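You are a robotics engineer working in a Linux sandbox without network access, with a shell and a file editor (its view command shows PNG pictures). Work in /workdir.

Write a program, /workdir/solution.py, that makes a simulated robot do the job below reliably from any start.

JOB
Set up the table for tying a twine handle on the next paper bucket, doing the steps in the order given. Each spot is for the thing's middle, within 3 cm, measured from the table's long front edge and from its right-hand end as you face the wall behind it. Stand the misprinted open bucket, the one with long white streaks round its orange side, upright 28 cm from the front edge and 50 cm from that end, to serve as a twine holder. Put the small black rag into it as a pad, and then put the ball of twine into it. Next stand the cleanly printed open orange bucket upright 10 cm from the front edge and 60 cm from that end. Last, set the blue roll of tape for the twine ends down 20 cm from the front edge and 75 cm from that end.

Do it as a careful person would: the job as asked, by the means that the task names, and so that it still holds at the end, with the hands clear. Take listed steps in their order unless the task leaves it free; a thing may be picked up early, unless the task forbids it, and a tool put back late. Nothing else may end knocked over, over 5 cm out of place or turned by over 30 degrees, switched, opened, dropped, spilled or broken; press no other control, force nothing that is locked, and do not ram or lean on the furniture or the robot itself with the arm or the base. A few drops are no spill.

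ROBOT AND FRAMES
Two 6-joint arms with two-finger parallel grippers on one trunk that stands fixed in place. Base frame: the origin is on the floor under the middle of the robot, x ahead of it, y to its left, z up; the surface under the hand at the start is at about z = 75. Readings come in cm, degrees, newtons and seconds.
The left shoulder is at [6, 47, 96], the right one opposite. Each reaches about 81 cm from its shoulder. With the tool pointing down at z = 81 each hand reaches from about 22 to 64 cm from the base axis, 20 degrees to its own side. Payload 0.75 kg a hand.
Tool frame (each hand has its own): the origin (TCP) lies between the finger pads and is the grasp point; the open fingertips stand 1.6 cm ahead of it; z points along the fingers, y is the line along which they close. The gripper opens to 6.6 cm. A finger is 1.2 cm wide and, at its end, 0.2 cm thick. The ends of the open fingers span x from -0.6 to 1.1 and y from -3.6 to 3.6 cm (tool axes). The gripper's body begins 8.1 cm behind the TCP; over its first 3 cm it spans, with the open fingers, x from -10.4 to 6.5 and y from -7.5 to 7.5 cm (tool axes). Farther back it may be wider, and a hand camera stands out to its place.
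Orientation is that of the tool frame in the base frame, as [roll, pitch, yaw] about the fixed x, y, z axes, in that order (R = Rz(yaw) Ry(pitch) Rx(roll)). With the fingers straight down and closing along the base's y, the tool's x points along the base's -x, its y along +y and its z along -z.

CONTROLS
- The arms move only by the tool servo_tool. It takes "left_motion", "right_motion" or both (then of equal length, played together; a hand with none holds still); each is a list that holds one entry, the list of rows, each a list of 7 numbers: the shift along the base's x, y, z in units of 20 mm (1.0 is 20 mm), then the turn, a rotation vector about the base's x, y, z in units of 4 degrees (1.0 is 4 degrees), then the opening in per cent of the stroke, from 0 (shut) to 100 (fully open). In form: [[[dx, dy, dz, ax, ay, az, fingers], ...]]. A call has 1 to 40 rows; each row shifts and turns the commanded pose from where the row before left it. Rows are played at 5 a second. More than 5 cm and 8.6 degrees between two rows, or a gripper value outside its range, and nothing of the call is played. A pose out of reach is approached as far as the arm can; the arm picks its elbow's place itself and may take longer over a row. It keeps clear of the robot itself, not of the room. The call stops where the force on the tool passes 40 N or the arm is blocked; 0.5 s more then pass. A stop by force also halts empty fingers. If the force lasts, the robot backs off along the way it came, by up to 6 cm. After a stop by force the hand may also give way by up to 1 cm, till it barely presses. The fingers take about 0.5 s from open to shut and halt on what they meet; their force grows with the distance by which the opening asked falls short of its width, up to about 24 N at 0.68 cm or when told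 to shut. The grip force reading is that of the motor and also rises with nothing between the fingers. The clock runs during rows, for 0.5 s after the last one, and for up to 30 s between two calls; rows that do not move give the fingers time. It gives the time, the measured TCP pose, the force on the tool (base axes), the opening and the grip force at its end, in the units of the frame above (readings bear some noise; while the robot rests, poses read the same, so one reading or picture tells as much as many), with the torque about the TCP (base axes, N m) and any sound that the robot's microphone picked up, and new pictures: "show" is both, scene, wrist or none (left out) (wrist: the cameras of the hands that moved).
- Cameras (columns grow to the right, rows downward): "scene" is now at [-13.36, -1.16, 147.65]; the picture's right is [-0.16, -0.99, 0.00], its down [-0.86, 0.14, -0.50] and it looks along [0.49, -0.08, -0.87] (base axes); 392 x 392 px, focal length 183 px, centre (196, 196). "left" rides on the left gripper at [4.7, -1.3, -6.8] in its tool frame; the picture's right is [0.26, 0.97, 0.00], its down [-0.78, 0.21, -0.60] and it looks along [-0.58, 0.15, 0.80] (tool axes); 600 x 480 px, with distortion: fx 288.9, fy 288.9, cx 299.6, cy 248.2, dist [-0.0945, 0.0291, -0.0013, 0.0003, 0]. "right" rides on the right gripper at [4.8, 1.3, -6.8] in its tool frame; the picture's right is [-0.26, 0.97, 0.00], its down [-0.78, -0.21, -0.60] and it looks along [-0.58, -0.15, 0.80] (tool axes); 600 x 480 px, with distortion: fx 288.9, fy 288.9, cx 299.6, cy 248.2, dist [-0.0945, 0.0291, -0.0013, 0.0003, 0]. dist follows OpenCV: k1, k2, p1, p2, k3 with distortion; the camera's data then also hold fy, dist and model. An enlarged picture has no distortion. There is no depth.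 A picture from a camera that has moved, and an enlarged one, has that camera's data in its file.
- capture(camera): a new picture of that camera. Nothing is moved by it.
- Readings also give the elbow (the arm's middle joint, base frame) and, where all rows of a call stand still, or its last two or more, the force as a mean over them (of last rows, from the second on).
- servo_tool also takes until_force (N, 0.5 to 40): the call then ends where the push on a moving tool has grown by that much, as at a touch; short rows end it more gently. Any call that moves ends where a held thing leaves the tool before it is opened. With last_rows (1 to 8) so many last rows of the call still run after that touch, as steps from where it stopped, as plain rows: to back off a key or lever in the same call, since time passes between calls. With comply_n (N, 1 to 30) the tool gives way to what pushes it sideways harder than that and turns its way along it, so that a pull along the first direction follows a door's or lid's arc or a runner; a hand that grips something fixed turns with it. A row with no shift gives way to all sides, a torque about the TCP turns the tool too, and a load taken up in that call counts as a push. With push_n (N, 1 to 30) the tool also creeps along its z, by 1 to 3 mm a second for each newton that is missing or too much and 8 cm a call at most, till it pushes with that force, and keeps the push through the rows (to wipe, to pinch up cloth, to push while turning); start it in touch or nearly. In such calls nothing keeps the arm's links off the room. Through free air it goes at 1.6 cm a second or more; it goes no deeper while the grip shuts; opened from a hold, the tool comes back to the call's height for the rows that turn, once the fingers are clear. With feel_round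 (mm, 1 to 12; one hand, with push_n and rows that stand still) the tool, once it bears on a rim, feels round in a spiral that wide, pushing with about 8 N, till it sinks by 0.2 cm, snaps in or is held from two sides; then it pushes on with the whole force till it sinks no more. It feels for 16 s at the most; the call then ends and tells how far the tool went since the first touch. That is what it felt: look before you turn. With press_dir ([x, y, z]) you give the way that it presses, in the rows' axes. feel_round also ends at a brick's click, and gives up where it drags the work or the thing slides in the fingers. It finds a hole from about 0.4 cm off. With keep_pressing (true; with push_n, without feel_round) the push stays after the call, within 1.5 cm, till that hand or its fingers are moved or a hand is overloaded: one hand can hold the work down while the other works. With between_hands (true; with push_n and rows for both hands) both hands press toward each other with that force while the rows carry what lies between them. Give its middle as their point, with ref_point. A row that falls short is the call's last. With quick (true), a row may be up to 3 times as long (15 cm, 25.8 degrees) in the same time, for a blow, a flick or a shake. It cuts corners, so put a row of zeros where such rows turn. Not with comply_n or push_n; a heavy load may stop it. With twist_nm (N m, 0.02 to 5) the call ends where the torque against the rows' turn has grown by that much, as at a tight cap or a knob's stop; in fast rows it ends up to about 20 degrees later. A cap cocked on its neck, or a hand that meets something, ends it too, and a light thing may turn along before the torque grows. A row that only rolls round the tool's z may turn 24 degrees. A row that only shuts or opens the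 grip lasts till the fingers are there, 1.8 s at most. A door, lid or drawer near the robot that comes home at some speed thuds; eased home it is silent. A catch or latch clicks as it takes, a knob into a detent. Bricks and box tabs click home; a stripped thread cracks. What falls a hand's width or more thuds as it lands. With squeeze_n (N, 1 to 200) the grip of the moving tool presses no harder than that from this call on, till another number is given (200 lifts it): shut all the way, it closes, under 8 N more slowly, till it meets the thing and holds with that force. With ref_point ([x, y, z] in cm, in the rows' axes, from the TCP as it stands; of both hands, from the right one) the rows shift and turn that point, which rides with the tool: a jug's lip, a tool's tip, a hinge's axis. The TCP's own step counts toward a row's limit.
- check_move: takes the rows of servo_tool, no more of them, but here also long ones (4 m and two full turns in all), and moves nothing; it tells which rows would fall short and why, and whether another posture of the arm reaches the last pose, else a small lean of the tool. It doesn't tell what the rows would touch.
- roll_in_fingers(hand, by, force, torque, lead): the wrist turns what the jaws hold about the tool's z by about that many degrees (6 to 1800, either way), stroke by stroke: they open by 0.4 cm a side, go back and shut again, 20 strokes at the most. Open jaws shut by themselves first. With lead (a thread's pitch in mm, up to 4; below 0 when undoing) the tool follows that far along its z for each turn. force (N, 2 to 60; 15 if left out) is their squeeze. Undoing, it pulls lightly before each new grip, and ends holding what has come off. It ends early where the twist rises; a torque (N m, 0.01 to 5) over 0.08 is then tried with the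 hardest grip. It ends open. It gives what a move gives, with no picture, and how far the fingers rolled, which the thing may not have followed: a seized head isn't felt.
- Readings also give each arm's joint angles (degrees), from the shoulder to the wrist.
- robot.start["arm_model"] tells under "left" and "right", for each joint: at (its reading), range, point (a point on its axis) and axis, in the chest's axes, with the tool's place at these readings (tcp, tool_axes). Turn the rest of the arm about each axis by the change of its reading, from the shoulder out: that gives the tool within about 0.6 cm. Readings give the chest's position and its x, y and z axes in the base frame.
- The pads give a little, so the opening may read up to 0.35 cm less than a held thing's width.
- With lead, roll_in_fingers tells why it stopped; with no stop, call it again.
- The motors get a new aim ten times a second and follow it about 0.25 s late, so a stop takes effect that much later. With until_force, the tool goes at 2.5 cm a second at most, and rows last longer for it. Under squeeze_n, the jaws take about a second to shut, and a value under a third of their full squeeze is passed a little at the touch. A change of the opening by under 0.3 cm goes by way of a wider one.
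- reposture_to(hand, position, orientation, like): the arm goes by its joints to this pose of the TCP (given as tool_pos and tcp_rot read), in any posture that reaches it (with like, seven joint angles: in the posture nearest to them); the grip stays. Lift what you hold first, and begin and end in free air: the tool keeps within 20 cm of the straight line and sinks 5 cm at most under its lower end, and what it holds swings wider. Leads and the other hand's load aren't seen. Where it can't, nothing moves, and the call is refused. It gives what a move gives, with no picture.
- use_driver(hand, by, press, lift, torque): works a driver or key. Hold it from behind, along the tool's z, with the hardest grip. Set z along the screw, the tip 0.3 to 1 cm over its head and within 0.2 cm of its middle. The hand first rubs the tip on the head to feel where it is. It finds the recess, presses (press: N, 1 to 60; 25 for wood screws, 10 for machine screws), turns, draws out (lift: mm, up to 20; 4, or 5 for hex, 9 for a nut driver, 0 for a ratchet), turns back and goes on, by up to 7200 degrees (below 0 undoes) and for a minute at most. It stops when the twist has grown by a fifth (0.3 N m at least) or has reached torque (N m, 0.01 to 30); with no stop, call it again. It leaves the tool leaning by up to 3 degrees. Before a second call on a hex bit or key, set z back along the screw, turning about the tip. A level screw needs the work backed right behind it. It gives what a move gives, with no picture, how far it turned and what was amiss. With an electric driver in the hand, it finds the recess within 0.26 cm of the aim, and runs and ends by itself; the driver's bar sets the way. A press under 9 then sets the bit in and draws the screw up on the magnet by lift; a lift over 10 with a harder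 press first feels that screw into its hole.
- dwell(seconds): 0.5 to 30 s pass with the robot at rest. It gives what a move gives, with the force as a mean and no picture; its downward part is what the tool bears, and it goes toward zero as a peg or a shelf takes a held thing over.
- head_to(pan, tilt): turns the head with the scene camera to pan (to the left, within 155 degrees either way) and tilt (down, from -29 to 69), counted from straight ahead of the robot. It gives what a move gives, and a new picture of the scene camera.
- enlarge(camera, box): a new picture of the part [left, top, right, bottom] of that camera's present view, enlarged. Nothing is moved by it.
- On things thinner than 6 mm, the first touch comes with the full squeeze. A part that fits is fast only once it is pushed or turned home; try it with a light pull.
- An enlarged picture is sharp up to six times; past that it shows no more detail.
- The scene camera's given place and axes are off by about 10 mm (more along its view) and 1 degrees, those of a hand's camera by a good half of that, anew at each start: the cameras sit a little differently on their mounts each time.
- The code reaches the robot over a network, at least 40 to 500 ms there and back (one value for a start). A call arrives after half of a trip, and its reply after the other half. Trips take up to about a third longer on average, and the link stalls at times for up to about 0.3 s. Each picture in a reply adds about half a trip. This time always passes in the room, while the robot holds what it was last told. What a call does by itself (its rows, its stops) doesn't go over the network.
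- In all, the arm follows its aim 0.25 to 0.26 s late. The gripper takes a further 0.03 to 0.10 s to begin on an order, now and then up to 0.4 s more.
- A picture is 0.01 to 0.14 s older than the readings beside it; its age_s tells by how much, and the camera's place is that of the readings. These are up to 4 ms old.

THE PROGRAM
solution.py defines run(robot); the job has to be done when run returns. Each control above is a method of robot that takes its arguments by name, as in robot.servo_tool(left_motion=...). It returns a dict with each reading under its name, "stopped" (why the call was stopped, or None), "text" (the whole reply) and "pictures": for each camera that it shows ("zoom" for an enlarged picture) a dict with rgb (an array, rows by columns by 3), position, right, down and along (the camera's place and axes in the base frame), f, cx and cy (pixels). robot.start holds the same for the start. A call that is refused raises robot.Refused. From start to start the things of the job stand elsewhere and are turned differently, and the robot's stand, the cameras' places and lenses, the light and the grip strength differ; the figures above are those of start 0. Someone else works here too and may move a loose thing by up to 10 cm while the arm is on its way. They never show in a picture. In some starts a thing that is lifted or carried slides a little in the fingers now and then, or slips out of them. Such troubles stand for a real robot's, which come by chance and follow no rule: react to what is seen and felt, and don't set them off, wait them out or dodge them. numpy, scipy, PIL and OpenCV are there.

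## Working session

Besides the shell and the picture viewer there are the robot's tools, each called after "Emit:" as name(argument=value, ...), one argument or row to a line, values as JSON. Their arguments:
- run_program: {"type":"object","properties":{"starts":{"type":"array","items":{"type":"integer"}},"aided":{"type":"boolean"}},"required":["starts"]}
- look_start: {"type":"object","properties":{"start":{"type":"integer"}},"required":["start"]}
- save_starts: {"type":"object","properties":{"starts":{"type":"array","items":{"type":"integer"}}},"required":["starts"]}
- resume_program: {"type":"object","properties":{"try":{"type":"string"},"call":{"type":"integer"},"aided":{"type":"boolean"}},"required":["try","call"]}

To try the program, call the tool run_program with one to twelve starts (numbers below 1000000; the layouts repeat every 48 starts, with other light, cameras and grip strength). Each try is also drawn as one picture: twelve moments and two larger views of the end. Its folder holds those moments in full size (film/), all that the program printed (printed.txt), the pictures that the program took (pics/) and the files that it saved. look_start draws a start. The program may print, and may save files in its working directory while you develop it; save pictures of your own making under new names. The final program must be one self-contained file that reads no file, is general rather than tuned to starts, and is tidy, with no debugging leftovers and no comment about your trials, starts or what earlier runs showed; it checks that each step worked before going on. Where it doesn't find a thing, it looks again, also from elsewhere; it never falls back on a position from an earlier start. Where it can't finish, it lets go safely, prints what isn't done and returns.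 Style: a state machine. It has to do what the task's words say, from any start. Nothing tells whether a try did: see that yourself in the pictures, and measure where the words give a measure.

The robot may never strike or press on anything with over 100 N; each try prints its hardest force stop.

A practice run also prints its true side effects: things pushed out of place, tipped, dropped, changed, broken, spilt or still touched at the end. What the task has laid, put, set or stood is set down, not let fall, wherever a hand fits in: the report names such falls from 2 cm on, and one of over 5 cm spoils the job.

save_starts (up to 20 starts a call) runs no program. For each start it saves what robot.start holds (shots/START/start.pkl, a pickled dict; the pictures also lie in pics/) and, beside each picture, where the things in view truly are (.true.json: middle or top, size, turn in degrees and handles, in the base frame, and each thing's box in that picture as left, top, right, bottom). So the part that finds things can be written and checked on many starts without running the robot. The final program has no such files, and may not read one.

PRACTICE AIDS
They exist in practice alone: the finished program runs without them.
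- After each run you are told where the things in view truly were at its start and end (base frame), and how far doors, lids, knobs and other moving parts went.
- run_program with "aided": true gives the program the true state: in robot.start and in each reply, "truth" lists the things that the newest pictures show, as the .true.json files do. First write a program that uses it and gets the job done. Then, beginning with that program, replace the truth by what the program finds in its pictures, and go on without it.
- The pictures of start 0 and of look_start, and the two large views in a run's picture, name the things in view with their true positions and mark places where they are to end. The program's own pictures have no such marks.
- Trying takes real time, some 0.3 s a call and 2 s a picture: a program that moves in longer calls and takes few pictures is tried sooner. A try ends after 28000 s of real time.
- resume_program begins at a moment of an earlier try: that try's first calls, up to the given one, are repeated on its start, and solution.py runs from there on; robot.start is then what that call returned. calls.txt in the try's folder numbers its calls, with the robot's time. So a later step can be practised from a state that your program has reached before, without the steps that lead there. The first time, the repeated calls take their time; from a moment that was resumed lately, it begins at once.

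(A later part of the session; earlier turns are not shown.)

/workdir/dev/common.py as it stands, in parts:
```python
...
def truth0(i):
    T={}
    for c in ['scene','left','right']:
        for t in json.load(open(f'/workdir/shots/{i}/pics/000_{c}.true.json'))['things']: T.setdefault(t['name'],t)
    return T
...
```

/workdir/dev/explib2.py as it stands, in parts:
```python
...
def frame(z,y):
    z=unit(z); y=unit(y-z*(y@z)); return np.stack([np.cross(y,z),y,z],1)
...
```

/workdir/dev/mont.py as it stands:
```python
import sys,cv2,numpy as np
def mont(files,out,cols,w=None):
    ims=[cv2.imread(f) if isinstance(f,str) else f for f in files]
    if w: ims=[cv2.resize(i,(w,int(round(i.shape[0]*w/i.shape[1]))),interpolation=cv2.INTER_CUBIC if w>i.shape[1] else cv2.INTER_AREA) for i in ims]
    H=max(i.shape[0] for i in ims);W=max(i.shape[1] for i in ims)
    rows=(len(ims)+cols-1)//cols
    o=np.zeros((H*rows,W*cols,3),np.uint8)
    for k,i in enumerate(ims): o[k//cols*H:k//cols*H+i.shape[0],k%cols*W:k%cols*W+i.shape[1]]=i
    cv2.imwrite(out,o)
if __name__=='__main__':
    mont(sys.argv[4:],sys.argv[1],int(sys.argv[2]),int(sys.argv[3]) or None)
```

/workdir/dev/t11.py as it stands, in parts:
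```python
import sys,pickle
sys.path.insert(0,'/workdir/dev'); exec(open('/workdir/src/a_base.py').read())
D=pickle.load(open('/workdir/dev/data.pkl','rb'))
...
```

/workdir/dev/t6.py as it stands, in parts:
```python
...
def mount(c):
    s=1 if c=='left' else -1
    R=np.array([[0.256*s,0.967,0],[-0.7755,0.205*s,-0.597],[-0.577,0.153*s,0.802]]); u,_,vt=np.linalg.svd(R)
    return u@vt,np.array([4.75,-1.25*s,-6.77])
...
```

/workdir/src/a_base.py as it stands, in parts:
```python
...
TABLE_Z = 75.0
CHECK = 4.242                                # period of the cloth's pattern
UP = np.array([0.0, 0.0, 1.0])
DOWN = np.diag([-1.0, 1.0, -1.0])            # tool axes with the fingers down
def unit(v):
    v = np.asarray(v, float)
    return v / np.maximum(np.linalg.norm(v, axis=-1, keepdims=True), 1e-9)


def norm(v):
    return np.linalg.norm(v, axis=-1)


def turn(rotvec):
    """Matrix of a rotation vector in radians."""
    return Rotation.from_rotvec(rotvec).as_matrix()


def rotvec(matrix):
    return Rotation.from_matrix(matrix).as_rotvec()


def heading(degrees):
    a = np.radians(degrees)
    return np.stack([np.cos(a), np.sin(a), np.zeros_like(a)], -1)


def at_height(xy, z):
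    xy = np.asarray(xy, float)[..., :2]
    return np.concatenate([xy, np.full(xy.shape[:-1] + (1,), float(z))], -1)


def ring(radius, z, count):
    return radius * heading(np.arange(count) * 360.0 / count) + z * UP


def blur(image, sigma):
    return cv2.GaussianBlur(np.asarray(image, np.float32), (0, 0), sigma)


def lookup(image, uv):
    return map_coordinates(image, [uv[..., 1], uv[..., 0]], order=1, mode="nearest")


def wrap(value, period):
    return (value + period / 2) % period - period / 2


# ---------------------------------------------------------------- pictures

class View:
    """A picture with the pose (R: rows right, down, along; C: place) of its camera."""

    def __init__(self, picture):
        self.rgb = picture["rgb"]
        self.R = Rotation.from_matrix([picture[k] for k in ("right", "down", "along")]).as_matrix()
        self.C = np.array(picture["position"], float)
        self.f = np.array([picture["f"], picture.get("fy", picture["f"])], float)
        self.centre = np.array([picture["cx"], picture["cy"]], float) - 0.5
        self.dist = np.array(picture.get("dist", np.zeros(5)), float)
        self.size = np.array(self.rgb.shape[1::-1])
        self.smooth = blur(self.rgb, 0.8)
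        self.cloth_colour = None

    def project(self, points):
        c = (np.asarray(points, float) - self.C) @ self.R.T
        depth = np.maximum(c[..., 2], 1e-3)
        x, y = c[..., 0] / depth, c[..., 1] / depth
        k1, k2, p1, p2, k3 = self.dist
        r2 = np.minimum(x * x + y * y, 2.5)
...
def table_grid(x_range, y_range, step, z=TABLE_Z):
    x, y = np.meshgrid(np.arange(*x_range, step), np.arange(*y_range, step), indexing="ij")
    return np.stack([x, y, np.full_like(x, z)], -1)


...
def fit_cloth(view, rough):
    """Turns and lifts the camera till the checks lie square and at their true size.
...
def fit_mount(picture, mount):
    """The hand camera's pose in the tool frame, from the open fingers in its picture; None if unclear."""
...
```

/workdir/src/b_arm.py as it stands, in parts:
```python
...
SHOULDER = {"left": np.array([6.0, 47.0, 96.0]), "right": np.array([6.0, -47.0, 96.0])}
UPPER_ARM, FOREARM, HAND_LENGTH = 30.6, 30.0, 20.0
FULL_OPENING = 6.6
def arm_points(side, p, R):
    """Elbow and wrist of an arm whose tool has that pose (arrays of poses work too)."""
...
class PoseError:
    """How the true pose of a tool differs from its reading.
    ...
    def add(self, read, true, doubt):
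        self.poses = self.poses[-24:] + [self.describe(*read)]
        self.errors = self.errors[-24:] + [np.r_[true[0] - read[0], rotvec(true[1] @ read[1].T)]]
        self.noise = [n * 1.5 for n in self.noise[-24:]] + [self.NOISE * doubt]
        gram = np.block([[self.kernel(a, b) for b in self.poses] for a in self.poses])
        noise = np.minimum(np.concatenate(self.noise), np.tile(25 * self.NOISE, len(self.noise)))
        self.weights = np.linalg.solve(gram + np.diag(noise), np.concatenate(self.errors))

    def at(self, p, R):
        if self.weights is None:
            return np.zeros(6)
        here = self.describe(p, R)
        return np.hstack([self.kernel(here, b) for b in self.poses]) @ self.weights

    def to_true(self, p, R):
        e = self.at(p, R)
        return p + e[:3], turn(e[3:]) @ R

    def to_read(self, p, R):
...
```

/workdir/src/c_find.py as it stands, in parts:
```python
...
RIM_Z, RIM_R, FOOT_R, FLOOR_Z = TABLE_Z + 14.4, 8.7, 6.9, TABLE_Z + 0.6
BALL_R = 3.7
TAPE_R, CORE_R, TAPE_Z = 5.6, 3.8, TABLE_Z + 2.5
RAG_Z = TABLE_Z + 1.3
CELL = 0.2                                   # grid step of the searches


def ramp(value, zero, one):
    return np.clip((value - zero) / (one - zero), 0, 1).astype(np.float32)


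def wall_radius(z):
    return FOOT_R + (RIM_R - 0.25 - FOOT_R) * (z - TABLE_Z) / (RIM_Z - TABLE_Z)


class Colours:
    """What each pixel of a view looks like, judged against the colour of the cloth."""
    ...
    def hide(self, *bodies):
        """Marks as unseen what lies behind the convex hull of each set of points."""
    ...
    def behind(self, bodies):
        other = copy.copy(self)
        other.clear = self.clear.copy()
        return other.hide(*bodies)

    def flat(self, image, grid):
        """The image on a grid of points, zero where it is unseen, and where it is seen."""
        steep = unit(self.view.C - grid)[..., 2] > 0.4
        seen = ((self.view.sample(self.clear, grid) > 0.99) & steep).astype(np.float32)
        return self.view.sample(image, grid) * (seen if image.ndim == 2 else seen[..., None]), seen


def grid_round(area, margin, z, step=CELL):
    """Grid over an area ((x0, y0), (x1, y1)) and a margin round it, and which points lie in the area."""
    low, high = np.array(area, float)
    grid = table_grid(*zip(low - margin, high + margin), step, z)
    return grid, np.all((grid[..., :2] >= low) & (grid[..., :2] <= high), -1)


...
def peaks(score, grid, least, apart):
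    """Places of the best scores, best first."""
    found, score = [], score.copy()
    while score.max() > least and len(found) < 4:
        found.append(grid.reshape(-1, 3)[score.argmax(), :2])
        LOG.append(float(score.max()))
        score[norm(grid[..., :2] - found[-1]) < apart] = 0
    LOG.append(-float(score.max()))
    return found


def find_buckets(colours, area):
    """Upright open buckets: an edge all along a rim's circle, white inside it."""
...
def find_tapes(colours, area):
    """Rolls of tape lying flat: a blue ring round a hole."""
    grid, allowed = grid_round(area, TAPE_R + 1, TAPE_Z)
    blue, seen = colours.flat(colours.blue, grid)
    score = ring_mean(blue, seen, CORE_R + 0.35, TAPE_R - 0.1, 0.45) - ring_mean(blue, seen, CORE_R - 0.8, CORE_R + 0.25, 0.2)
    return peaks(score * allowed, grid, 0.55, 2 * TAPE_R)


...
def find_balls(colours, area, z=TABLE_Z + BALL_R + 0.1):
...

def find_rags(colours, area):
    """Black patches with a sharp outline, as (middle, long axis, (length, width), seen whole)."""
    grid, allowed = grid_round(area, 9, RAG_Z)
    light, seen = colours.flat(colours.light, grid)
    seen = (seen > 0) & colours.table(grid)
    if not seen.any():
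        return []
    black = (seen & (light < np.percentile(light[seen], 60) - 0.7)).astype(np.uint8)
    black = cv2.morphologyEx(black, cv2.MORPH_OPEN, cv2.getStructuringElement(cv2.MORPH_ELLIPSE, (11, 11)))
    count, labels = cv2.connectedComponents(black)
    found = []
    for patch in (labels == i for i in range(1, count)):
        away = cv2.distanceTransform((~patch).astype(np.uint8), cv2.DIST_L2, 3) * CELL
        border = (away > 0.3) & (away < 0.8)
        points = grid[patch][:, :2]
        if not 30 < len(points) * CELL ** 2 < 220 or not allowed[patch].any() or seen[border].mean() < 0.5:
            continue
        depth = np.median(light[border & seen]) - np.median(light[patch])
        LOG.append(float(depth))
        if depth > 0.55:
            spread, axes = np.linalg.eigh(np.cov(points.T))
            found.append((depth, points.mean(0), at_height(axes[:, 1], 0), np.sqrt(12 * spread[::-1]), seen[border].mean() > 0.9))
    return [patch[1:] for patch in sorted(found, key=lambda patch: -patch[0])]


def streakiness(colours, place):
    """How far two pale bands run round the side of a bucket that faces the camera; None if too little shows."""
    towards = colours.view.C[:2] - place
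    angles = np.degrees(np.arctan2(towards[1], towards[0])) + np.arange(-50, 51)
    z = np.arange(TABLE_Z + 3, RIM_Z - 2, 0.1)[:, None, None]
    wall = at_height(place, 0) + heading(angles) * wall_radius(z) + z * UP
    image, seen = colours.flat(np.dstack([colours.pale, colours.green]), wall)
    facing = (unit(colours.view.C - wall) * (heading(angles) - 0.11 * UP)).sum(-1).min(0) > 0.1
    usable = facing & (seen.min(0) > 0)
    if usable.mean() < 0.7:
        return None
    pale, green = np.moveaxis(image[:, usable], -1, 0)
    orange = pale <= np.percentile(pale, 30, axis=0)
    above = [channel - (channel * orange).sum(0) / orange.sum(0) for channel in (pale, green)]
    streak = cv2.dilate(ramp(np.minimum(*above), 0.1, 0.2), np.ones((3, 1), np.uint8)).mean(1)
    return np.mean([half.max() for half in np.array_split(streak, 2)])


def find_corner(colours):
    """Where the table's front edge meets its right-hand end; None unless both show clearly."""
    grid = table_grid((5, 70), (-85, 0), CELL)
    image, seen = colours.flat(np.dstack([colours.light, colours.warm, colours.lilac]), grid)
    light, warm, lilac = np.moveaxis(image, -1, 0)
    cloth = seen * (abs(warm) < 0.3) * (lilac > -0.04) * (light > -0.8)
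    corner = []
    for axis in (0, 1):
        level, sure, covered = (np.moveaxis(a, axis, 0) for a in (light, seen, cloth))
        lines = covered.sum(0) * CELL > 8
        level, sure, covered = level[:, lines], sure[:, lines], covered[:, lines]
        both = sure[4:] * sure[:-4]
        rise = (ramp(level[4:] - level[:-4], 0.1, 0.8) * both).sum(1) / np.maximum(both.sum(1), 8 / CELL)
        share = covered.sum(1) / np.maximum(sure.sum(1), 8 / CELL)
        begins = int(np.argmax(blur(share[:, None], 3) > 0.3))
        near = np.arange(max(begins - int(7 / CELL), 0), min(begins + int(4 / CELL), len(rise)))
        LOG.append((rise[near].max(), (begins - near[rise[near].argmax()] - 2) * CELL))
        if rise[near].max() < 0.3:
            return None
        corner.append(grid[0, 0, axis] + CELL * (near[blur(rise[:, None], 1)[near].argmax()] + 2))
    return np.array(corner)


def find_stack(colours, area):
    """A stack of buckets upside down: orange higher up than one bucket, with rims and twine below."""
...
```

View /workdir/dev/m1.png

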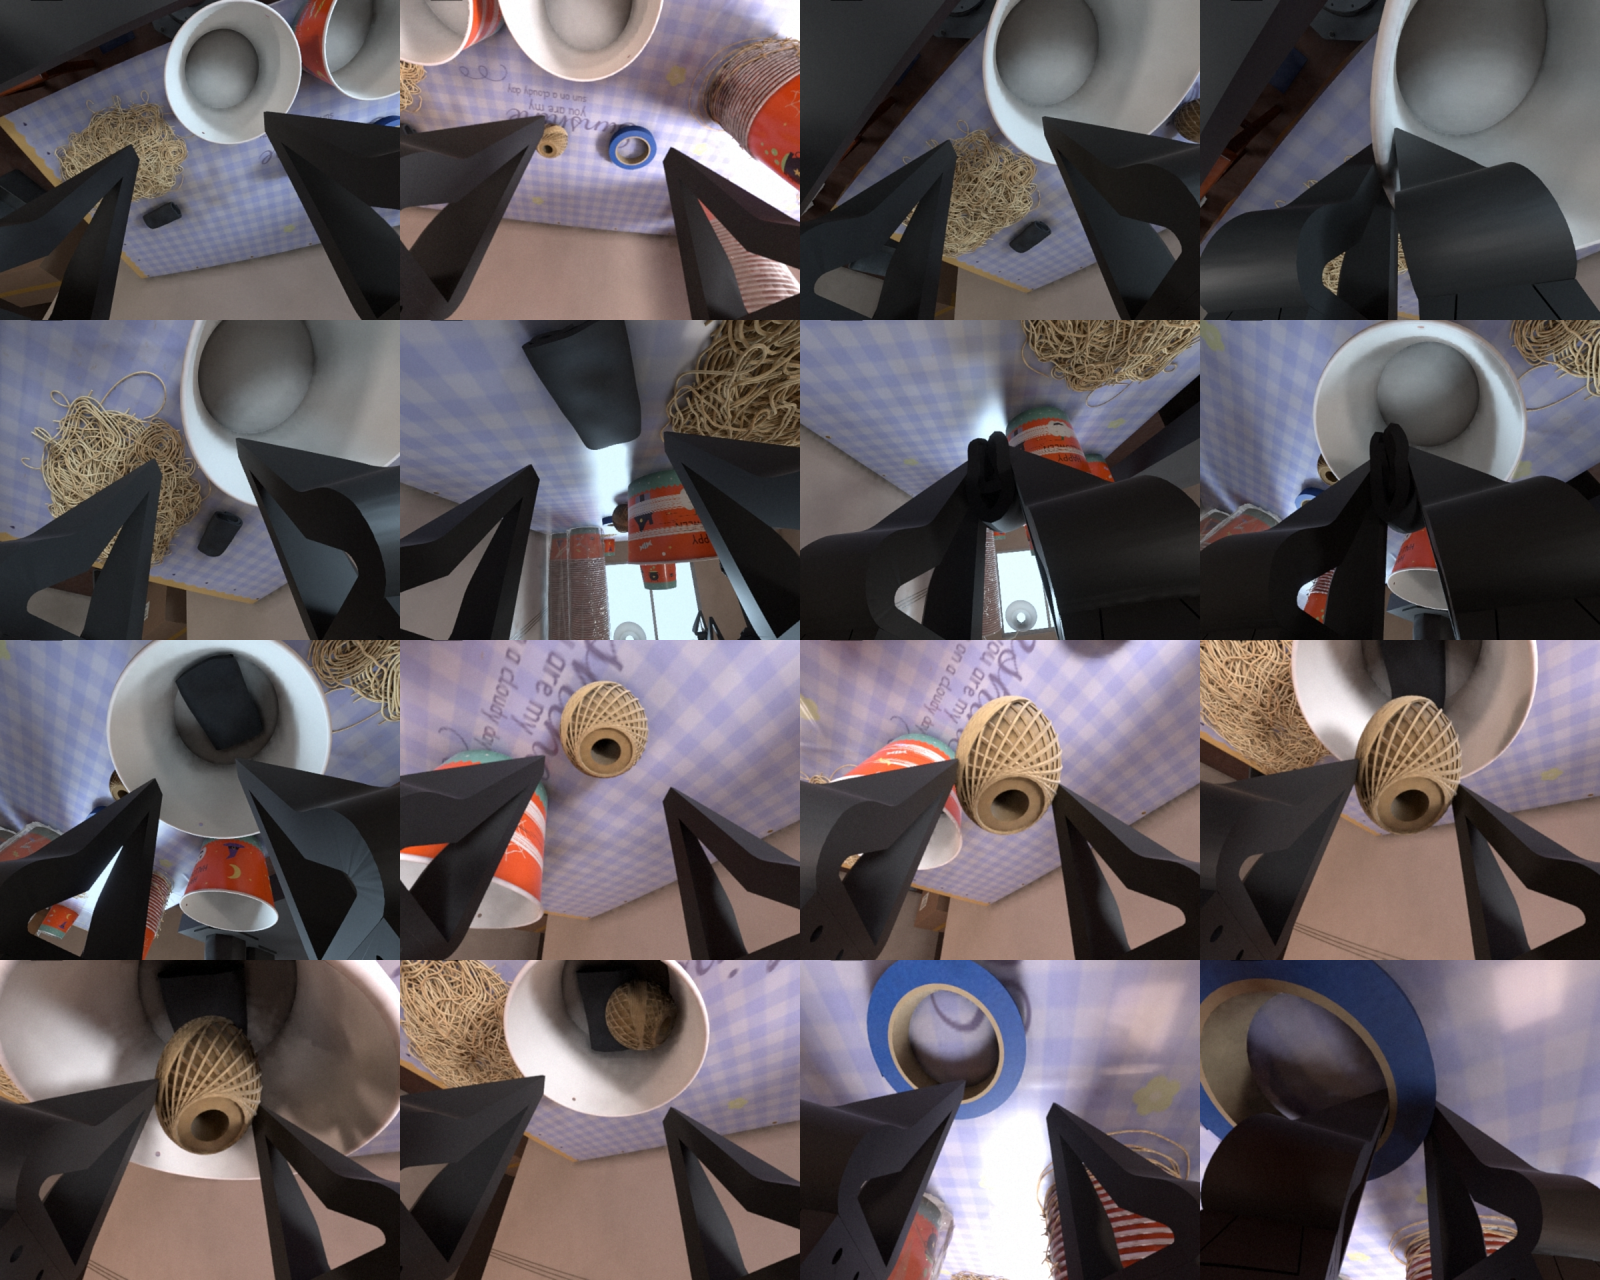

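```bash
cd /workdir; cp -r src dev/src_v0
python3 - <<'EOF'
import re
a=open('src/a_base.py').read()
a=a.replace('''    """Matrix of a rotation vector in radians."""
    return Rotation.from_rotvec(rotvec).as_matrix()
''','''    """Matrix of a rotation vector in radians (or of an array of them)."""
    return Rotation.from_rotvec(np.reshape(vector, (-1, 3))).as_matrix().reshape(np.shape(vector) + (3,))
''').replace('def turn(rotvec):','def turn(vector):')
a=a.replace('''def wrap(value, period):
    return (value + period / 2) % period - period / 2
''','''def wrap(value, period):
    return (value + period / 2) % period - period / 2


def ramp(value, zero, one):
    return np.clip((value - zero) / (one - zero), 0, 1).astype(np.float32)


def bearing(v):
    return np.degrees(np.arctan2(v[..., 1], v[..., 0]))


def options(*choices):
    """Every combination of the choices, as one flat array for each."""
    return [a.ravel().astype(float) for a in np.meshgrid(*choices, indexing="ij")]


def box(xs, ys, zs):
    return np.stack(options(xs, ys, zs), -1)


def placed(points, p, R):
    """Points of the tool frame in the base frame, for one pose of the tool or an array of poses."""
    return points @ np.swapaxes(R, -1, -2) + p[..., None, :]
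''')
open('src/a_base.py','w').write(a)
c=open('src/c_find.py').read()
c=c.replace('''def ramp(value, zero, one):
    return np.clip((value - zero) / (one - zero), 0, 1).astype(np.float32)


''','')
c=''.join(l for l in c.splitlines(True) if 'LOG.append' not in l)
c=c.replace('def find_rags(colours, area):','def find_rags(colours, area, table):').replace("    seen = (seen > 0) & colours.table(grid)\n","    seen = (seen > 0) & within(grid, table)\n")
c=c.replace('''def grid_round(area, margin, z, step=CELL):
    """Grid over an area ((x0, y0), (x1, y1)) and a margin round it, and which points lie in the area."""
    low, high = np.array(area, float)
    grid = table_grid(*zip(low - margin, high + margin), step, z)
    return grid, np.all((grid[..., :2] >= low) & (grid[..., :2] <= high), -1)
''','''def within(points, area):
    """Which points lie over an area ((x0, y0), (x1, y1))."""
    return np.all((points[..., :2] >= area[0]) & (points[..., :2] <= area[1]), -1)


def grid_round(area, margin, z, step=CELL):
    """Grid over an area and a margin round it, and which of its points lie in the area."""
    low, high = np.array(area, float)
    grid = table_grid(*zip(low - margin, high + margin), step, z)
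    return grid, within(grid, area)
''')
c=c.replace("    angles = np.degrees(np.arctan2(towards[1], towards[0])) + np.arange(-50, 51)\n","    angles = bearing(towards) + np.arange(-50, 51)\n").replace("    towards = colours.view.C[:2] - place\n    angles = bearing(towards)","    angles = bearing(colours.view.C[:2] - place)")
c=c.replace("    return np.array(corner)\n","    return np.array(corner) - (FRONT_STRIP, 0)\n")
c=c.replace("CELL = 0.2 ","FRONT_STRIP = 0.9                            # bare wood between the front edge and the cloth\nCELL = 0.2 ")
c=c.rstrip('\n')+'''


def find_heap(colours, area):
    """Places where loose twine lies thick."""
    grid, _ = grid_round(area, 0, TABLE_Z + 1.5, step=0.5)
    twine, _ = colours.flat(colours.twine, grid)
    return grid[::6, ::6][blur(twine, 3)[::6, ::6] > 0.4][:, :2]


def rim_share(colours, middle):
    """Share of the visible part of a rim round that point which has white inside it and none outside."""
    uv = colours.view.project(middle + np.stack([ring(RIM_R + out, 0, 180) for out in (-0.6, 0.6)]))
    seen = np.all(colours.view.inside(uv) & (lookup(colours.clear, uv) > 0.99), 0)
    inner, outer = lookup(colours.white, uv)
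    return (inner * (1 - outer))[seen].sum() / max(seen.sum(), 10)


def floor_share(colours, image, place, z):
    """Mean of the image over what shows of the inside of a bucket at that height; None if little shows."""
    grid, _ = grid_round((place, place), FOOT_R, z)
    floor = norm(grid[..., :2] - place) < FOOT_R - 0.7
    ray = colours.view.C - grid
    at_rim = grid + ray * (RIM_Z - z) / ray[..., 2:]
    values, seen = colours.flat(image, grid)
    shows = floor & (seen > 0) & (norm(at_rim[..., :2] - place) < RIM_R - 0.6)
    return values[shows].mean() if shows.sum() > 0.5 * floor.sum() else None
'''
open('src/c_find.py','w').write(c+'\n\n')
EOF
cat > src/d_hand.py <<'EOF'
# ---------------------------------------------------------------- the robot

PARK = {"left": np.array([26.0, 36.0, 112.0]), "right": np.array([30.0, -38.0, 108.0])}
FULL_STRETCH = 58.0                          # shoulder to wrist
SAG = 0.5                                    # how far a sinking hand stays above its command


class Setback(Exception):
    """A move or a look that did not work out."""


def tool_axes(lean, yaw):
    """Fingers down, turned by yaw degrees, then leaned by a level rotation vector."""
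    return turn(lean) @ turn(np.radians(yaw)[..., None] * UP) @ DOWN


def posture(side, p, R):
    """Lean and yaw of a tool, with the yaw counted on from the arm's bearing, and the roll of its wrist."""
    lean = unit(np.cross(R[..., 2], UP)) * np.arccos(np.clip(-R[..., 2:, 2], -1, 1))
    arm = bearing(p - HAND_LENGTH * R[..., 2] - SHOULDER[side])
    roll = wrap(bearing((turn(-lean) @ R)[..., 1]) - 90 - arm, 360)
    return lean, arm + roll, roll


def finger_points(width, side, grow=0.0):
    """Corners of a finger's cross-sections in the tool frame, from the tip back."""
    depths = np.linspace(-1.58, 8.1, 10)
    x0, x1, y0, y1 = (np.interp(depths, (-1.58, 4.4, 5.3, 8.1), sizes) for sizes in
                      ((-0.2, -2.3, -2.6, -3.0), (0.76, 2.2, 3.0, 2.6), (0.0, 0.6, 0.6, 0.6), (0.25, 2.8, 3.0, 3.2)))
    return np.concatenate([np.stack([x, side * (width / 2 + y), grow - depths], -1)
                           for x in (x0 - grow, x1 + grow) for y in (y0 - grow, y1 + grow)])


class Rig:
    """The link to the robot, its latest readings, and where the cloth's checks lie."""

    def __init__(self, robot):
        self.robot, self.readings, self.phase = robot, robot.start, None

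    def call(self, name, **arguments):
        try:
            reply = getattr(self.robot, name)(**arguments)
        except self.robot.Refused as refusal:
            raise Setback(f"{name} was refused: {refusal}")
        if "left_tool_pos" in reply:
            self.readings = reply
        return reply

    def align(self, view, phase, drift=0.0):
        """Shifts a camera that has drifted that far from its expected place onto the nearest fitting check."""
        if self.phase is None:
            self.phase = phase + drift
        view.C = view.C + at_height(wrap(phase + drift - self.phase, CHECK) - drift, 0)


def count_checks(colours, buckets):
    """Shifts a camera by whole checks where it shows known buckets that far off."""
    for known in buckets:
        for seen in find_buckets(colours, (known - 6, known + 6)):
            colours.view.C = colours.view.C + at_height(np.round((known - seen) / CHECK) * CHECK, 0)
            return


class Head:
    """The scene camera, kept aimed at the work and used through enlarged pictures."""

    def __init__(self, rig):
        self.rig, self.frame, self.correction, self.cloth = rig, None, None, None

    def enlarged(self, points):
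        uv = self.frame.project(points)
        middle, half = (uv.max(0) + uv.min(0)) / 2, np.ptp(uv, axis=0).max() / 2
        edges = np.clip(np.r_[middle - half, middle + half], 0, self.frame.size[0]).round()
        return View(self.rig.call("enlarge", camera="scene", box=edges.astype(int).tolist())["pictures"]["zoom"])

    def aim(self, pan, tilt, points, buckets):
        """Turns the head and finds its true pose from the cloth round the points; False if that fails."""
        self.frame = View(self.rig.call("head_to", pan=pan, tilt=tilt)["pictures"]["scene"])
        view = self.enlarged(points)
        given = view.R, view.C
        fit = fit_cloth(view, True)
        if fit:
            self.rig.align(view, fit[0])
            self.cloth = view.cloth_colour
            count_checks(Colours(view, self.cloth), buckets)
            self.correction = given[0].T @ view.R, view.C - given[1]
            self.correct(self.frame)
        return bool(fit)

    def correct(self, view):
        view.R, view.C = view.R @ self.correction[0], view.C + self.correction[1]
        return view

    def look(self, points):
        return Colours(self.correct(self.enlarged(points)), self.cloth)


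class Hand:
    """An arm with its gripper and camera. Poses are true ones unless they are called read or command."""

    def __init__(self, rig, side):
        self.rig, self.side, self.error = rig, side, PoseError(side)
        self.command, self.opening, self.cloths, self.load = self.read(), 100, [], np.zeros((0, 3))
        k = 1 if side == "left" else -1
        axes = [[0.256 * k, 0.967, 0], [-0.7755, 0.205 * k, -0.597], [-0.577, 0.153 * k, 0.802]]
        drawn = Rotation.from_matrix(axes).as_matrix(), np.array([4.75, -1.25 * k, -6.77])
        self.mount = fit_mount(rig.robot.start["pictures"][side], drawn) or drawn
        self.housing = np.concatenate([
            box((-2.4, 0, 2.4), (-7.5, -6.2, 6.2, 7.5), (-8.1, -10.5)), box((-3.5, 3.5), np.linspace(-5, 5, 7), -8.1),
            box(np.linspace(-11.7, -4.5, 6), (-2.1, 2.1), -9.4), box(-11.7, (-2.1, 2.1), (-11.5, -13.5)),
            box((4.5, 5.5, 6.5), (-0.3 * k, -2.5 * k), (-7.0, -9.3)), ring(4.5, -14, 8), ring(4.5, -HAND_LENGTH, 8)])

    def read(self):
        readings = self.rig.readings
        return (np.array(readings[self.side + "_tool_pos"], float),
                Rotation.from_euler("xyz", readings[self.side + "_tcp_rot"], degrees=True).as_matrix())

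    def pose(self):
        return self.error.to_true(*self.read())

    def width(self):
        return self.rig.readings[self.side + "_gripper_width"]

    def look(self, picture=None, buckets=()):
        """Takes a picture and learns the hand's true pose from the cloth in it; None till cloth was seen."""
        view = View(picture or self.rig.call("capture", camera=self.side)["pictures"][self.side])
        p, R = self.pose()
        view.R, view.C = self.mount[0] @ R.T, p + R @ self.mount[1]
        covers = [finger_points(self.width(), side, 0.3) for side in (-1, 1)] + [self.load]
        fit = fit_cloth(view, not self.cloths)
        if fit:
            self.cloths.append(view.cloth_colour)
            R = view.R.T @ self.mount[0]
            self.rig.align(view, fit[0], (view.C - R @ self.mount[1] - p)[:2])
        if not self.cloths:
            return None
        colours = Colours(view, np.median(self.cloths, 0))
        colours.hide(*[placed(points, view.C - R @ self.mount[1], R) for points in covers])
        if fit:
            count_checks(colours, buckets)
            self.error.add(self.read(), (view.C - R @ self.mount[1], R), max(1, 800 / fit[1]))
        return colours

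    # What poses cost and what they touch; these take arrays of poses.

    def fingers(self, p, R, opening):
        return placed(np.concatenate([finger_points(FULL_OPENING * opening / 100, side) for side in (-1, 1)]), p, R)

    def body(self, p, R):
        """Points on the gripper's housing and the underside of the forearm."""
        elbow, wrist = arm_points(self.side, p, R)
        forearm = [wrist + share * (elbow - wrist) + 4.5 * unit(np.cross(wrist - elbow, UP) * way / FOREARM - UP)
                   for share in (0.15, 0.35, 0.55, 0.75) for way in (-2, 0, 2)]
        return np.concatenate([placed(self.housing, p, R), np.stack(forearm, -2)], -2)

    def roughly_read(self, p, R):
        error = self.error.at(p.mean(0), R[len(R) // 2])
        return p - error[:3], turn(-error[3:]) @ R

    def strain(self, p, R):
        """Zero for an easy posture, growing towards the arm's limits, infinite beyond them."""
        p, R = self.roughly_read(p, R)
        elbow, wrist = arm_points(self.side, p, R)
        bend = np.degrees(np.arccos(np.clip((unit(wrist - elbow) * R[..., 2]).sum(-1), -1, 1)))
        shares = np.array([ramp(norm(wrist - SHOULDER[self.side]), 51, FULL_STRETCH), ramp(bend, 35, 22),
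                           ramp(bend, 105, 117), ramp(abs(posture(self.side, p, R)[2]), 100, 150)])
        return np.where(shares.max(0) < 1, 3 * (shares ** 3).sum(0), np.inf)

    def eased(self, p, R):
        """The poses, leaned towards the shoulder where they would overstretch the arm."""
        for _ in range(12):
            read = self.roughly_read(p, R)
            span = read[0] - HAND_LENGTH * read[1][..., 2] - SHOULDER[self.side]
            excess = np.clip(norm(span) - (FULL_STRETCH - 0.3), 0, 2)[:, None]
            R = turn(unit(np.cross(R[..., 2], span)) * excess / HAND_LENGTH) @ R
        return p, R

    def between(self, *keys):
        """Poses in short steps through the key poses, never across the end of the wrist's roll."""
        marks = [np.r_[p, np.hstack(posture(self.side, p, R)[:2])] for p, R in keys]
        steps = [marks[0]]
        for a, b in zip(marks, marks[1:]):
            count = max(norm((b - a)[:3]) / 1.5, (np.degrees(norm((b - a)[3:6])) + abs(b - a)[6]) / 4)
            steps += list(np.linspace(a, b, int(np.ceil(count - 0.01)) + 1)[1:])
        steps = np.array(steps)
        return steps[:, :3], tool_axes(steps[:, 3:6], steps[:, 6])

    # Moving.

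    def play(self, commands, speed, rest=1, **limits):
        """Plays rows through the commands at `speed` cm a row; returns why that ended early, if it did."""
        rows, last = [], self.command
        for p, R in commands:
            shift, swing = p - last[0], np.degrees(rotvec(R @ last[1].T))
            count = int(max(np.ceil(norm(shift) / speed), np.ceil(norm(swing) / min(3 * speed, 8)), 1))
            rows += [np.r_[shift / 2 / count, swing / 4 / count, self.opening].tolist()] * count
            last = p, R
        rows += [[0, 0, 0, 0, 0, 0, self.opening]] * rest
        for first in range(0, len(rows), 40):
            reply = self.rig.call("servo_tool", **{self.side + "_motion": [rows[first:first + 40]]}, **limits)
            if reply["stopped"] or "out of reach" in reply["text"]:
                self.command = self.read()
                return reply["stopped"] or "out of reach"
        self.command = last
        return None

    def follow(self, path, speed):
        stride = max(int(speed / 1.5), 1)
        poses = list(zip(*path))[::-1][:-1:stride][::-1]
        trouble = self.play([self.error.to_read(p, R) for p, R in poses], speed)
        if trouble:
            raise Setback(f"the {self.side} arm stopped: {trouble}")

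    def settle(self, p, tolerance):
        """Commands beyond the arm's lag till the tool is at p; returns how far off it stays."""
        for _ in range(4):
            miss = p - self.pose()[0]
            lead = self.command[0] + miss - self.read()[0]
            if norm(miss) < tolerance or norm(lead[:2]) > 2 or not -1.6 < lead[2] < 4:
                break
            trouble = self.play([(self.command[0] + miss, self.command[1])], 1.0)
            if trouble and trouble != "out of reach":
                raise Setback(f"the {self.side} arm stopped: {trouble}")
        return norm(p - self.pose()[0])

    def lower(self, p, R, force):
        """Goes down to a pose slowly; returns what stopped it before, such as a push of that force."""
        poses = list(zip(*self.eased(*self.between(self.pose(), (p - SAG * UP, R)))))[1:]
        return self.play([self.error.to_read(*pose) for pose in poses], 0.75, until_force=force)

    def grip(self, opening):
        if opening != self.opening:
            self.opening = opening
            self.play([], 1.0, rest=3)


EOF
cat > src/e_plan.py <<'EOF'
# ---------------------------------------------------------------- things and how to take them

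def grip_axes(z, y):
    z = unit(z)
    y = unit(y - z * (y * z).sum(-1, keepdims=True))
    return np.stack([np.cross(y, z), y, z], -1)


def leanings(side, place, amounts):
    """Tool axes at every yaw, leaning by each amount about towards the shoulder."""
    yaw, amount, swing = options(np.arange(0, 360, 15), amounts, (-40, 0, 40))
    lean = np.radians(amount)[:, None] * heading(bearing(place[:2] - SHOULDER[side][:2]) + swing - 90)
    return tool_axes(lean, yaw), amount


def wall_grips(middle, radius, slope, leans):
    """Grips all round a ring's wall, with one finger inside it and one outside."""
    around, flip, lean = options(np.arange(0, 360, 15), (-1, 1), leans)
    out = heading(around)
    R = grip_axes(-UP - out * np.tan(np.radians(slope)), out * flip[:, None]) @ turn(np.outer(np.radians(lean), (0, 1, 0)))
    return middle + radius * out, R, (lean / 20) ** 2


class Thing:
    """Something that the job moves, to a spot on the table or (with no spot) into the holder.

    Each kind tells its radius and top, the opening that takes it, the widths that mean it is held,
    and the distances from its grip at which the hand looks at it.
    """
    level = False                            # carried low and without tilting
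    distances = (15, 6)

    def __init__(self, name, spot=None):
        self.name, self.spot = name, spot
        self.place, self.done, self.tries = None, False, 0

    def posts(self):
        """Upright cylinders (x, y, radius, top) that enclose it."""
        return [(*self.place, self.radius, self.top)]

    def take_nearest(self, places):
        if places:
            self.place = min(places, key=lambda place: 0 if self.place is None else norm(place - self.place))
        return bool(places)


class Bucket(Thing):
    radius, top, opening, widths, level = RIM_R, RIM_Z, 70, (-1, 0.8), True
    distances = (13, 6)

    def outline(self):
        rings = [ring(wall_radius(z) + 0.25, z, 24) for z in np.linspace(TABLE_Z, RIM_Z, 4)]
        return at_height(self.place, 0) + np.concatenate(rings)

    def grips(self, side):
        return wall_grips(at_height(self.place, RIM_Z - 2), RIM_R - 0.4, 5.7, (-30, -20, -10, 0, 10, 20, 30))

    def find(self, colours, area, table):
        others = [thing.place for thing in table.buckets() if thing is not self]
        return self.take_nearest([place for place in find_buckets(colours, area)
                                  if all(norm(place - other) > RIM_R + 2 for other in others)])


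class Tape(Thing):
    radius, top, opening, widths, level = TAPE_R, TAPE_Z, 70, (1.1, 2.8), True

    def outline(self):
        return at_height(self.place, 0) + np.r_[ring(TAPE_R, TABLE_Z, 16), ring(TAPE_R, TAPE_Z, 16)]

    def grips(self, side):
        return wall_grips(at_height(self.place, TABLE_Z + 2), (TAPE_R + CORE_R) / 2, 3, np.arange(-45, 46, 15))

    def find(self, colours, area, table):
        return self.take_nearest(find_tapes(table.unhidden(colours), area))


class Ball(Thing):
    radius, top, opening, widths = BALL_R, TABLE_Z + 2 * BALL_R, 100, (3.8, 6.4)
    release, rest = 100, FLOOR_Z + 1.7       # in the holder: opening that frees it, height of its underside

    def outline(self):
        rings = [ring(BALL_R * np.cos(a), BALL_R * np.sin(a), 10) for a in np.radians((-85, -45, 0, 45, 85))]
        return at_height(self.place, TABLE_Z + BALL_R) + np.concatenate(rings)

    def grips(self, side):
        """It is wider than the gripper opens, so the fingertips take it above its middle."""
        R, lean = leanings(side, self.place, np.arange(0, 46, 7.5))
        return at_height(self.place, TABLE_Z + BALL_R) - R @ (0.28, 0, 3.55), R, (lean / 25) ** 2

    def find(self, colours, area, table):
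        return self.take_nearest(find_balls(table.unhidden(colours), area))

    def lies_in(self, colours, bucket):
        share = floor_share(colours, colours.twine, bucket.place, self.rest + BALL_R)
        return None if share is None else share > 0.12


class Rag(Thing):
    radius, top, opening, widths = 5.5, TABLE_Z + 2.8, 100, (0.3, 4.5)
    release, rest = 55, FLOOR_Z + 0.3
    axis = np.array([0.0, 1.0, 0.0])

    def posts(self):
        return [(*(self.place + along * self.axis[:2]), 3.2, self.top) for along in (-2.5, 0, 2.5)]

    def outline(self):
        axes = np.stack([self.axis, np.cross(UP, self.axis), UP], -1)
        return placed(box(np.linspace(-5, 5, 5), (-2.5, 0, 2.5), (-1.3, 1.3)), at_height(self.place, RAG_Z), axes)

    def grips(self, side):
        """Across the roll near one end, leaning along it, so that it reaches down into the holder later."""
        end, flip, along, across, skew = (a[:, None] for a in options(
            (-1, 1), (-1, 1), (20, 33, 45), np.arange(-35, 36, 5), (-20, -10, 0, 10, 20)))
        axis = end * self.axis
        beside = np.cross(axis, UP)
        R = grip_axes(axis * np.tan(np.radians(along)) + beside * np.tan(np.radians(across)) - UP,
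                      flip * (beside + axis * np.tan(np.radians(skew))))
        p = at_height(self.place, RAG_Z + 0.5) - 3 * axis - beside * np.tan(np.radians(across))
        rise = np.degrees(np.arcsin(R[:, 2, 1]))
        return p, R, (rise / 11) ** 2 + ((along[:, 0] - 33) / 15) ** 2 + (skew[:, 0] / 15) ** 2

    def find(self, colours, area, table):
        for middle, axis, (length, width), whole in find_rags(table.unhidden(colours), area, table.top()):
            if whole and length < 15 and width < 10:
                self.place, self.axis = middle, axis if axis @ self.axis > 0 else -axis
                return True
            if self.place is None or norm(middle - self.place) < 3.5:
                self.place = middle if self.place is None else self.place
                return True
        return False

    def lies_in(self, colours, bucket):
        share = floor_share(colours, ramp(colours.light, -1.0, -1.3), bucket.place, FLOOR_Z + 1.3)
        return None if share is None else share > 0.15


class Table:
    """What is known of the table and of what is on it."""

    def __init__(self, things):
        self.things, self.corner, self.stacks, self.heap = things, None, [], np.zeros((0, 2))

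    def top(self):
        return self.corner + 1, self.corner + (70, 200)

    def work_area(self):
        return self.corner + (3, 5), self.corner + (58, 95)

    def goal(self, thing):
        return None if thing.spot is None else self.corner + thing.spot

    def buckets(self):
        return [thing for thing in self.things if isinstance(thing, Bucket) and thing.place is not None]

    def unhidden(self, colours):
        return colours.behind([bucket.outline() for bucket in self.buckets()])

    def gap(self, points, without=()):
        """Least distance from each set of points to the wall and to what stands on the table."""
        def distance(posts):
            posts = np.reshape(posts, (-1, 4))
            out = np.hypot(points[..., :1] - posts[:, 0], points[..., 1:2] - posts[:, 1]) - posts[:, 2]
            up = points[..., 2:] - posts[:, 3]
            apart = np.hypot(out.clip(0), up.clip(0)) + np.maximum(out, up).clip(max=0)
            return apart.min((-1, -2), initial=50)

        solid = [post for thing in self.things if thing.place is not None and thing not in without for post in thing.posts()]
        solid += [(*place, RIM_R + 2.5, TABLE_Z + 29) for place in self.stacks]
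        soft = [(*place, 1.0, TABLE_Z + 2) for place in self.heap]
        wall = np.inf if self.corner is None else self.corner[0] + 72 - points[..., 0].max(-1)
        return np.minimum(np.minimum(distance(solid), wall), distance(soft).clip(0) + 0.8)


# ---------------------------------------------------------------- planning

class Hold:
    """A thing in the fingers: the pose in which it was taken, and its shape in the tool frame."""

    def __init__(self, thing, p, R):
        self.thing, self.p, self.R = thing, p, R
        self.arm = p - at_height(thing.place, 0)
        self.points = (thing.outline() - p) @ R

    def standing_at(self, places, turns):
        """Poses that put the thing at those places (z: its height over the table), turned by those degrees."""
        spin = turn(np.outer(np.radians(turns), UP))
        return places + spin @ self.arm, spin @ self.R


def crowding(gap):
    return np.where(gap > 0.1, 8 * ramp(gap, 3.5, 0) ** 3, np.inf)


def glare(hand, R):
    """Cost of pointing the hand's camera towards the window on the left."""
    return ramp((R @ hand.mount[0][2])[..., 1], 0, 0.6)


def cheapest(cost, count):
    order = np.argsort(cost)[:count]
    return order[np.isfinite(cost[order])]


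def approach_cost(hand, table, thing, p, R):
    """Cost of the room that the open hand has at those grips of a thing, and on its way there."""
    fingers, body = hand.fingers(p, R, thing.opening), hand.body(p, R)
    gaps = [body[..., 2].min(-1) - TABLE_Z, table.gap(body) + 1]
    for back in (0, 5, 10):
        gaps.append(table.gap(np.concatenate([fingers, body], -2) - back * R[:, None, :, 2], [thing]))
    return crowding(np.min(gaps, 0))


def grips_of(hand, thing):
    """A thing's grips, raised where a fingertip would meet the table, and their costs."""
    p, R, cost = thing.grips(hand.side)
    lowest = hand.fingers(p, R, thing.opening)[..., 2].min(-1)
    return p + np.outer((TABLE_Z + 0.25 - lowest).clip(0), UP), R, cost


def plan_standing(hand, table, hold, place):
    """Best way to stand a held thing on the table: (cost, p, R)."""
    p, R = hold.standing_at(at_height(place, 0), np.arange(0, 360, 10))
    turned = abs(posture(hand.side, p, R)[1] - posture(hand.side, hold.p, hold.R)[1])
    cost = hand.strain(p + 3 * UP * hold.thing.level, R) + approach_cost(hand, table, hold.thing, p, R) + turned / 90
    return cost.min(), p[cost.argmin()], R[cost.argmin()]


def plan_inserting(hand, table, hold, holder):
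    """Best way to lay a held thing into the holder, as low as the hand fits in: (cost, p, R)."""
    def lowest(points, margin):
        radii = np.array([FOOT_R - 0.1, RIM_R - 0.45, RIM_R - 0.4, RIM_R + 2 * margin, RIM_R + 2 * margin + 0.3]) - margin
        floor = np.interp(norm(points[..., :2] - holder.place), radii, (TABLE_Z, RIM_Z, RIM_Z + 1, RIM_Z + 1, TABLE_Z + 2))
        return (floor - points[..., 2]).max(-1)

    thing = hold.thing
    axes, _ = leanings(hand.side, holder.place, np.arange(0, 51, 5))
    offsets = np.r_[ring(0, 0, 1), ring(1.2, 0, 6), ring(2.4, 0, 8)]
    R, offset = np.repeat(axes, len(offsets), 0), np.tile(offsets, (len(axes), 1))
    middle = R @ hold.points.mean(0)
    height = middle[:, 2] - (R[:, 2] @ hold.points.T).min(-1)
    p = at_height(holder.place, thing.rest) + offset + np.outer(height, UP) - middle
    cost = hand.strain(p + 2 * UP, R) + 0.7 * norm(offset) + 0.5 * glare(hand, R) + 4 * ramp(height, 4.6, 5.6)
    use = cheapest(cost, 3000)
    p, R, cost = p[use], R[use], cost[use]
    shape = np.concatenate([hand.fingers(p, R, thing.release), placed(hand.housing, p, R)], -2)
    fall = np.maximum(lowest(shape, 0.9), lowest(placed(hold.points, p, R), 0.6)).clip(0)
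    p, cost = p + np.outer(fall, UP), np.where(fall < 3.5, cost + 1.5 * fall + fall ** 2, np.inf)
    use = cheapest(cost, 60)
    if not len(use):
        return np.inf, None, None
    p, R = p[use], R[use]
    cost = cost[use] + crowding(table.gap(hand.body(p, R), [thing, holder]))
    return cost.min(), p[cost.argmin()], R[cost.argmin()]


def plan_putting(hand, table, hold, place):
    if place is None:
        return plan_inserting(hand, table, hold, table.things[0])
    return plan_standing(hand, table, hold, place)


def plan_move(hand, table, thing, place):
    """Best of a thing's grips for taking it to a place (None: into the holder): (cost, its number)."""
    p, R, cost = grips_of(hand, thing)
    cost = cost + hand.strain(p + 3 * UP * thing.level, R) + glare(hand, R)
    use = cheapest(cost, 200)
    if not len(use):
        return np.inf, None
    cost = cost[use] + approach_cost(hand, table, thing, p[use], R[use])
    best = np.inf, None
    for _ in range(8):
        i = cost.argmin()
        if cost[i] >= best[0]:
            break
        total = cost[i] + plan_putting(hand, table, Hold(thing, p[use[i]], R[use[i]]), place)[0]
        best = min(best, (total, use[i]), key=lambda plan: plan[0])
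        alike = (R[use] * R[use[i]]).sum((1, 2)) > 1 + 2 * np.cos(np.radians(25))
        cost[alike] = np.inf
    return best


def free_places(table, thing, cost_of, count):
    """Places with room for a thing and the hand round it, the cheapest first."""
    places = table_grid(*zip(table.corner + (thing.radius + 3, 20), table.corner + (45, 90)), 2).reshape(-1, 3)
    room = table.gap(places[:, None], [thing]) - thing.radius
    cost = np.where(room > 2, cost_of(places[:, :2]) + 10 * ramp(room, 7, 2), np.inf)
    return places[cheapest(cost, count), :2]


def plan_step(hands, table, thing):
    """Hand, grip and place for a thing's next move: to its goal, or to where the other hand takes it over."""
    goal = table.goal(thing)
    plans = [(*plan_move(hand, table, thing, goal), hand, goal) for hand in hands]
    if min(plan[0] for plan in plans) > HANDOVER_COST:
        def farther_shoulder(places):
            return np.max([norm(places - shoulder[:2]) for shoulder in SHOULDER.values()], 0)

        for place in free_places(table, thing, farther_shoulder, 3):
            moved = copy.copy(thing)
            moved.place = place
            later = copy.copy(table)
            later.things = [moved if other is thing else other for other in table.things]
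            for first, second in (hands, hands[::-1]):
                cost, grip = plan_move(first, table, thing, place)
                if np.isfinite(cost) and norm(place - thing.place) > 5:
                    plans.append((cost + HANDOVER_COST + plan_move(second, later, moved, goal)[0], grip, first, place))
    cost, grip, hand, place = min(plans, key=lambda plan: plan[0])
    if not np.isfinite(cost):
        raise Setback(f"no hand can move the {thing.name} from where it is")
    return hand, grip, place


def plan_view(hand, table, point, distance=30):
    """A pose from which the hand's camera looks steeply down at a point, clear of the fingers: (cost, p, R)."""
    R, _ = leanings(hand.side, point, np.arange(-20, 51, 10))
    ray = unit((0, -0.36, 1)) @ hand.mount[0]
    p = point - R @ (hand.mount[1] + distance * ray)
    turned = abs(posture(hand.side, p, R)[1] - posture(hand.side, *hand.pose())[1])
    cost = hand.strain(p, R) + 40 * (1 + (R @ ray)[:, 2]) + glare(hand, R) + turned / 120
    shape = np.concatenate([hand.fingers(p, R, 100), hand.body(p, R), placed(hand.load, p, R)], -2)
    cost += crowding(table.gap(shape) - 2)
    return cost.min(), p[cost.argmin()], R[cost.argmin()]


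def shortfall(p, gap, wanted):
    """How far a path falls short of the wanted room, beyond what its two ends do."""
    from_ends = np.minimum(gap[0] + 0.3 * norm(p - p[0]), gap[-1] + 0.3 * norm(p - p[-1]))
    return (np.minimum(wanted, from_ends) - gap).clip(0).max()


def plan_travel(hand, table, p, R, without=()):
    """The lowest way to a pose that clears everything: the rise that begins it, and the rest."""
    start, ways = hand.pose(), []
    for height in (0, 94, 98, 103, 108, 113):
        over = [(at_height(q, max(q[2], height)), axes) for q, axes in (start, (p, R))]
        legs = [hand.eased(*hand.between(*keys)) for keys in ((start, over[0]), (*over, (p, R)))]
        path = [np.concatenate(part) for part in zip(*legs)]
        shape = np.concatenate([hand.fingers(*path, 100), hand.body(*path), placed(hand.load, *path)], -2)
        gap = np.minimum(table.gap(shape, without), shape[..., 2].min(-1) - TABLE_Z)
        ways.append((10 * shortfall(path[0], gap, 3.0) + 0.05 * len(gap), legs))
    return min(ways, key=lambda way: way[0])[1]


def plan_level_carry(hand, table, hold, p, R):
    """The lowest way to carry a thing level to over where the pose stands it, round or over what is between."""
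    start = hand.pose()
    ends = [at_height(q + axes @ hold.R.T @ -hold.arm, 0) for q, axes in (start, (p, R))]
    yaws = [posture(hand.side, *pose)[1] for pose in ((hold.p, hold.R), start, (p, R))]
    share = np.linspace(0, 1, int(max(norm(ends[1] - ends[0]) / 1.2, abs(yaws[2] - yaws[1]) / 4)) + 3)[:, None]
    aside, ways = np.cross(UP, unit(ends[1] - ends[0])), []
    for lift, bow in zip(*options((2.5, 5, 10, 18), (0, -3, 3, -7, 7, -12, 12))):
        places = ends[0] + share * (ends[1] - ends[0]) + bow * np.sin(np.pi * share) * aside + lift * UP
        path = hold.standing_at(places, yaws[1] - yaws[0] + share[:, 0] * (yaws[2] - yaws[1]))
        shape = np.concatenate([hand.fingers(*path, 0), hand.body(*path), placed(hold.points, *path)], -2)
        short = shortfall(path[0], table.gap(shape, [hold.thing]), 1.8)
        off_table = (table.corner[0] + FOOT_R - places[1:-1, 0]).clip(0).max()
        ways.append((10 * short + off_table + 0.4 * lift + 0.1 * abs(bow) + min(hand.strain(*path).max(), 6), path))
    return min(ways, key=lambda way: way[0])[1]


EOF
sed -i 's/^class Hold:/HANDOVER_COST = 5.0                          # of setting a thing down once more, for the other hand\n\n\nclass Hold:/' src/e_plan.py
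cat > src/f_job.py <<'EOF'
# ---------------------------------------------------------------- the job

GOOD, STILL_GOOD = 1.2, 2.2                  # distance from its spot: of a thing just put down, and later on
MOST_TRIES = 10


def corners(area, z):
    return box(*zip(*area), z)


class Job:
    """A state machine: each state is a method that returns the next one, or None at the end."""

    def __init__(self, robot):
        self.rig = Rig(robot)
        self.head, self.hands = Head(self.rig), [Hand(self.rig, "right"), Hand(self.rig, "left")]
        self.holder = Bucket("misprinted bucket", (28, 50))
        self.clean = Bucket("clean bucket", (10, 60))
        self.table = Table([self.holder, Rag("rag"), Ball("ball of twine"), self.clean, Tape("tape", (20, 75))])
        self.thing = self.hand = self.hold = self.grip = self.target = None
        self.setbacks = 0

    def run(self):
        state = self.survey
        while state:
            try:
                state = state()
            except Setback as setback:
                print(f"Setback: {setback}.")
                self.setbacks += 1
                state = self.recover if state != self.give_up else None
        for thing in self.table.things:
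            if not thing.done:
                print(f"Not done: the {thing.name} is not in its place.")

    # Moves and looks that several states share.

    def travel(self, hand, p, R):
        carried = [self.thing] if self.hold and hand is self.hand else []
        rise, rest = plan_travel(hand, self.table, p, R, carried)
        speed = 1.6 if carried else 3.2
        if len(rise[0]) > 1:
            hand.follow(rise, speed)
            hand.settle(rise[0][-1], 1.5)
        hand.follow(rest, speed)

    def park(self, *hands):
        for hand in hands:
            if norm(hand.pose()[0] - PARK[hand.side]) > 3:
                self.travel(hand, PARK[hand.side], DOWN)

    def use(self, hand):
        self.park(*[other for other in self.hands if other is not hand])
        self.hand = hand

    def view(self, point, hands=None, distance=30):
        """Looks at a point with the hand that sees it best; None if none can."""
        plans = [(*plan_view(hand, self.table, point, distance), hand) for hand in hands or self.hands]
        cost, p, R, hand = min(plans, key=lambda plan: plan[0])
        if not np.isfinite(cost):
            return None
        self.use(hand)
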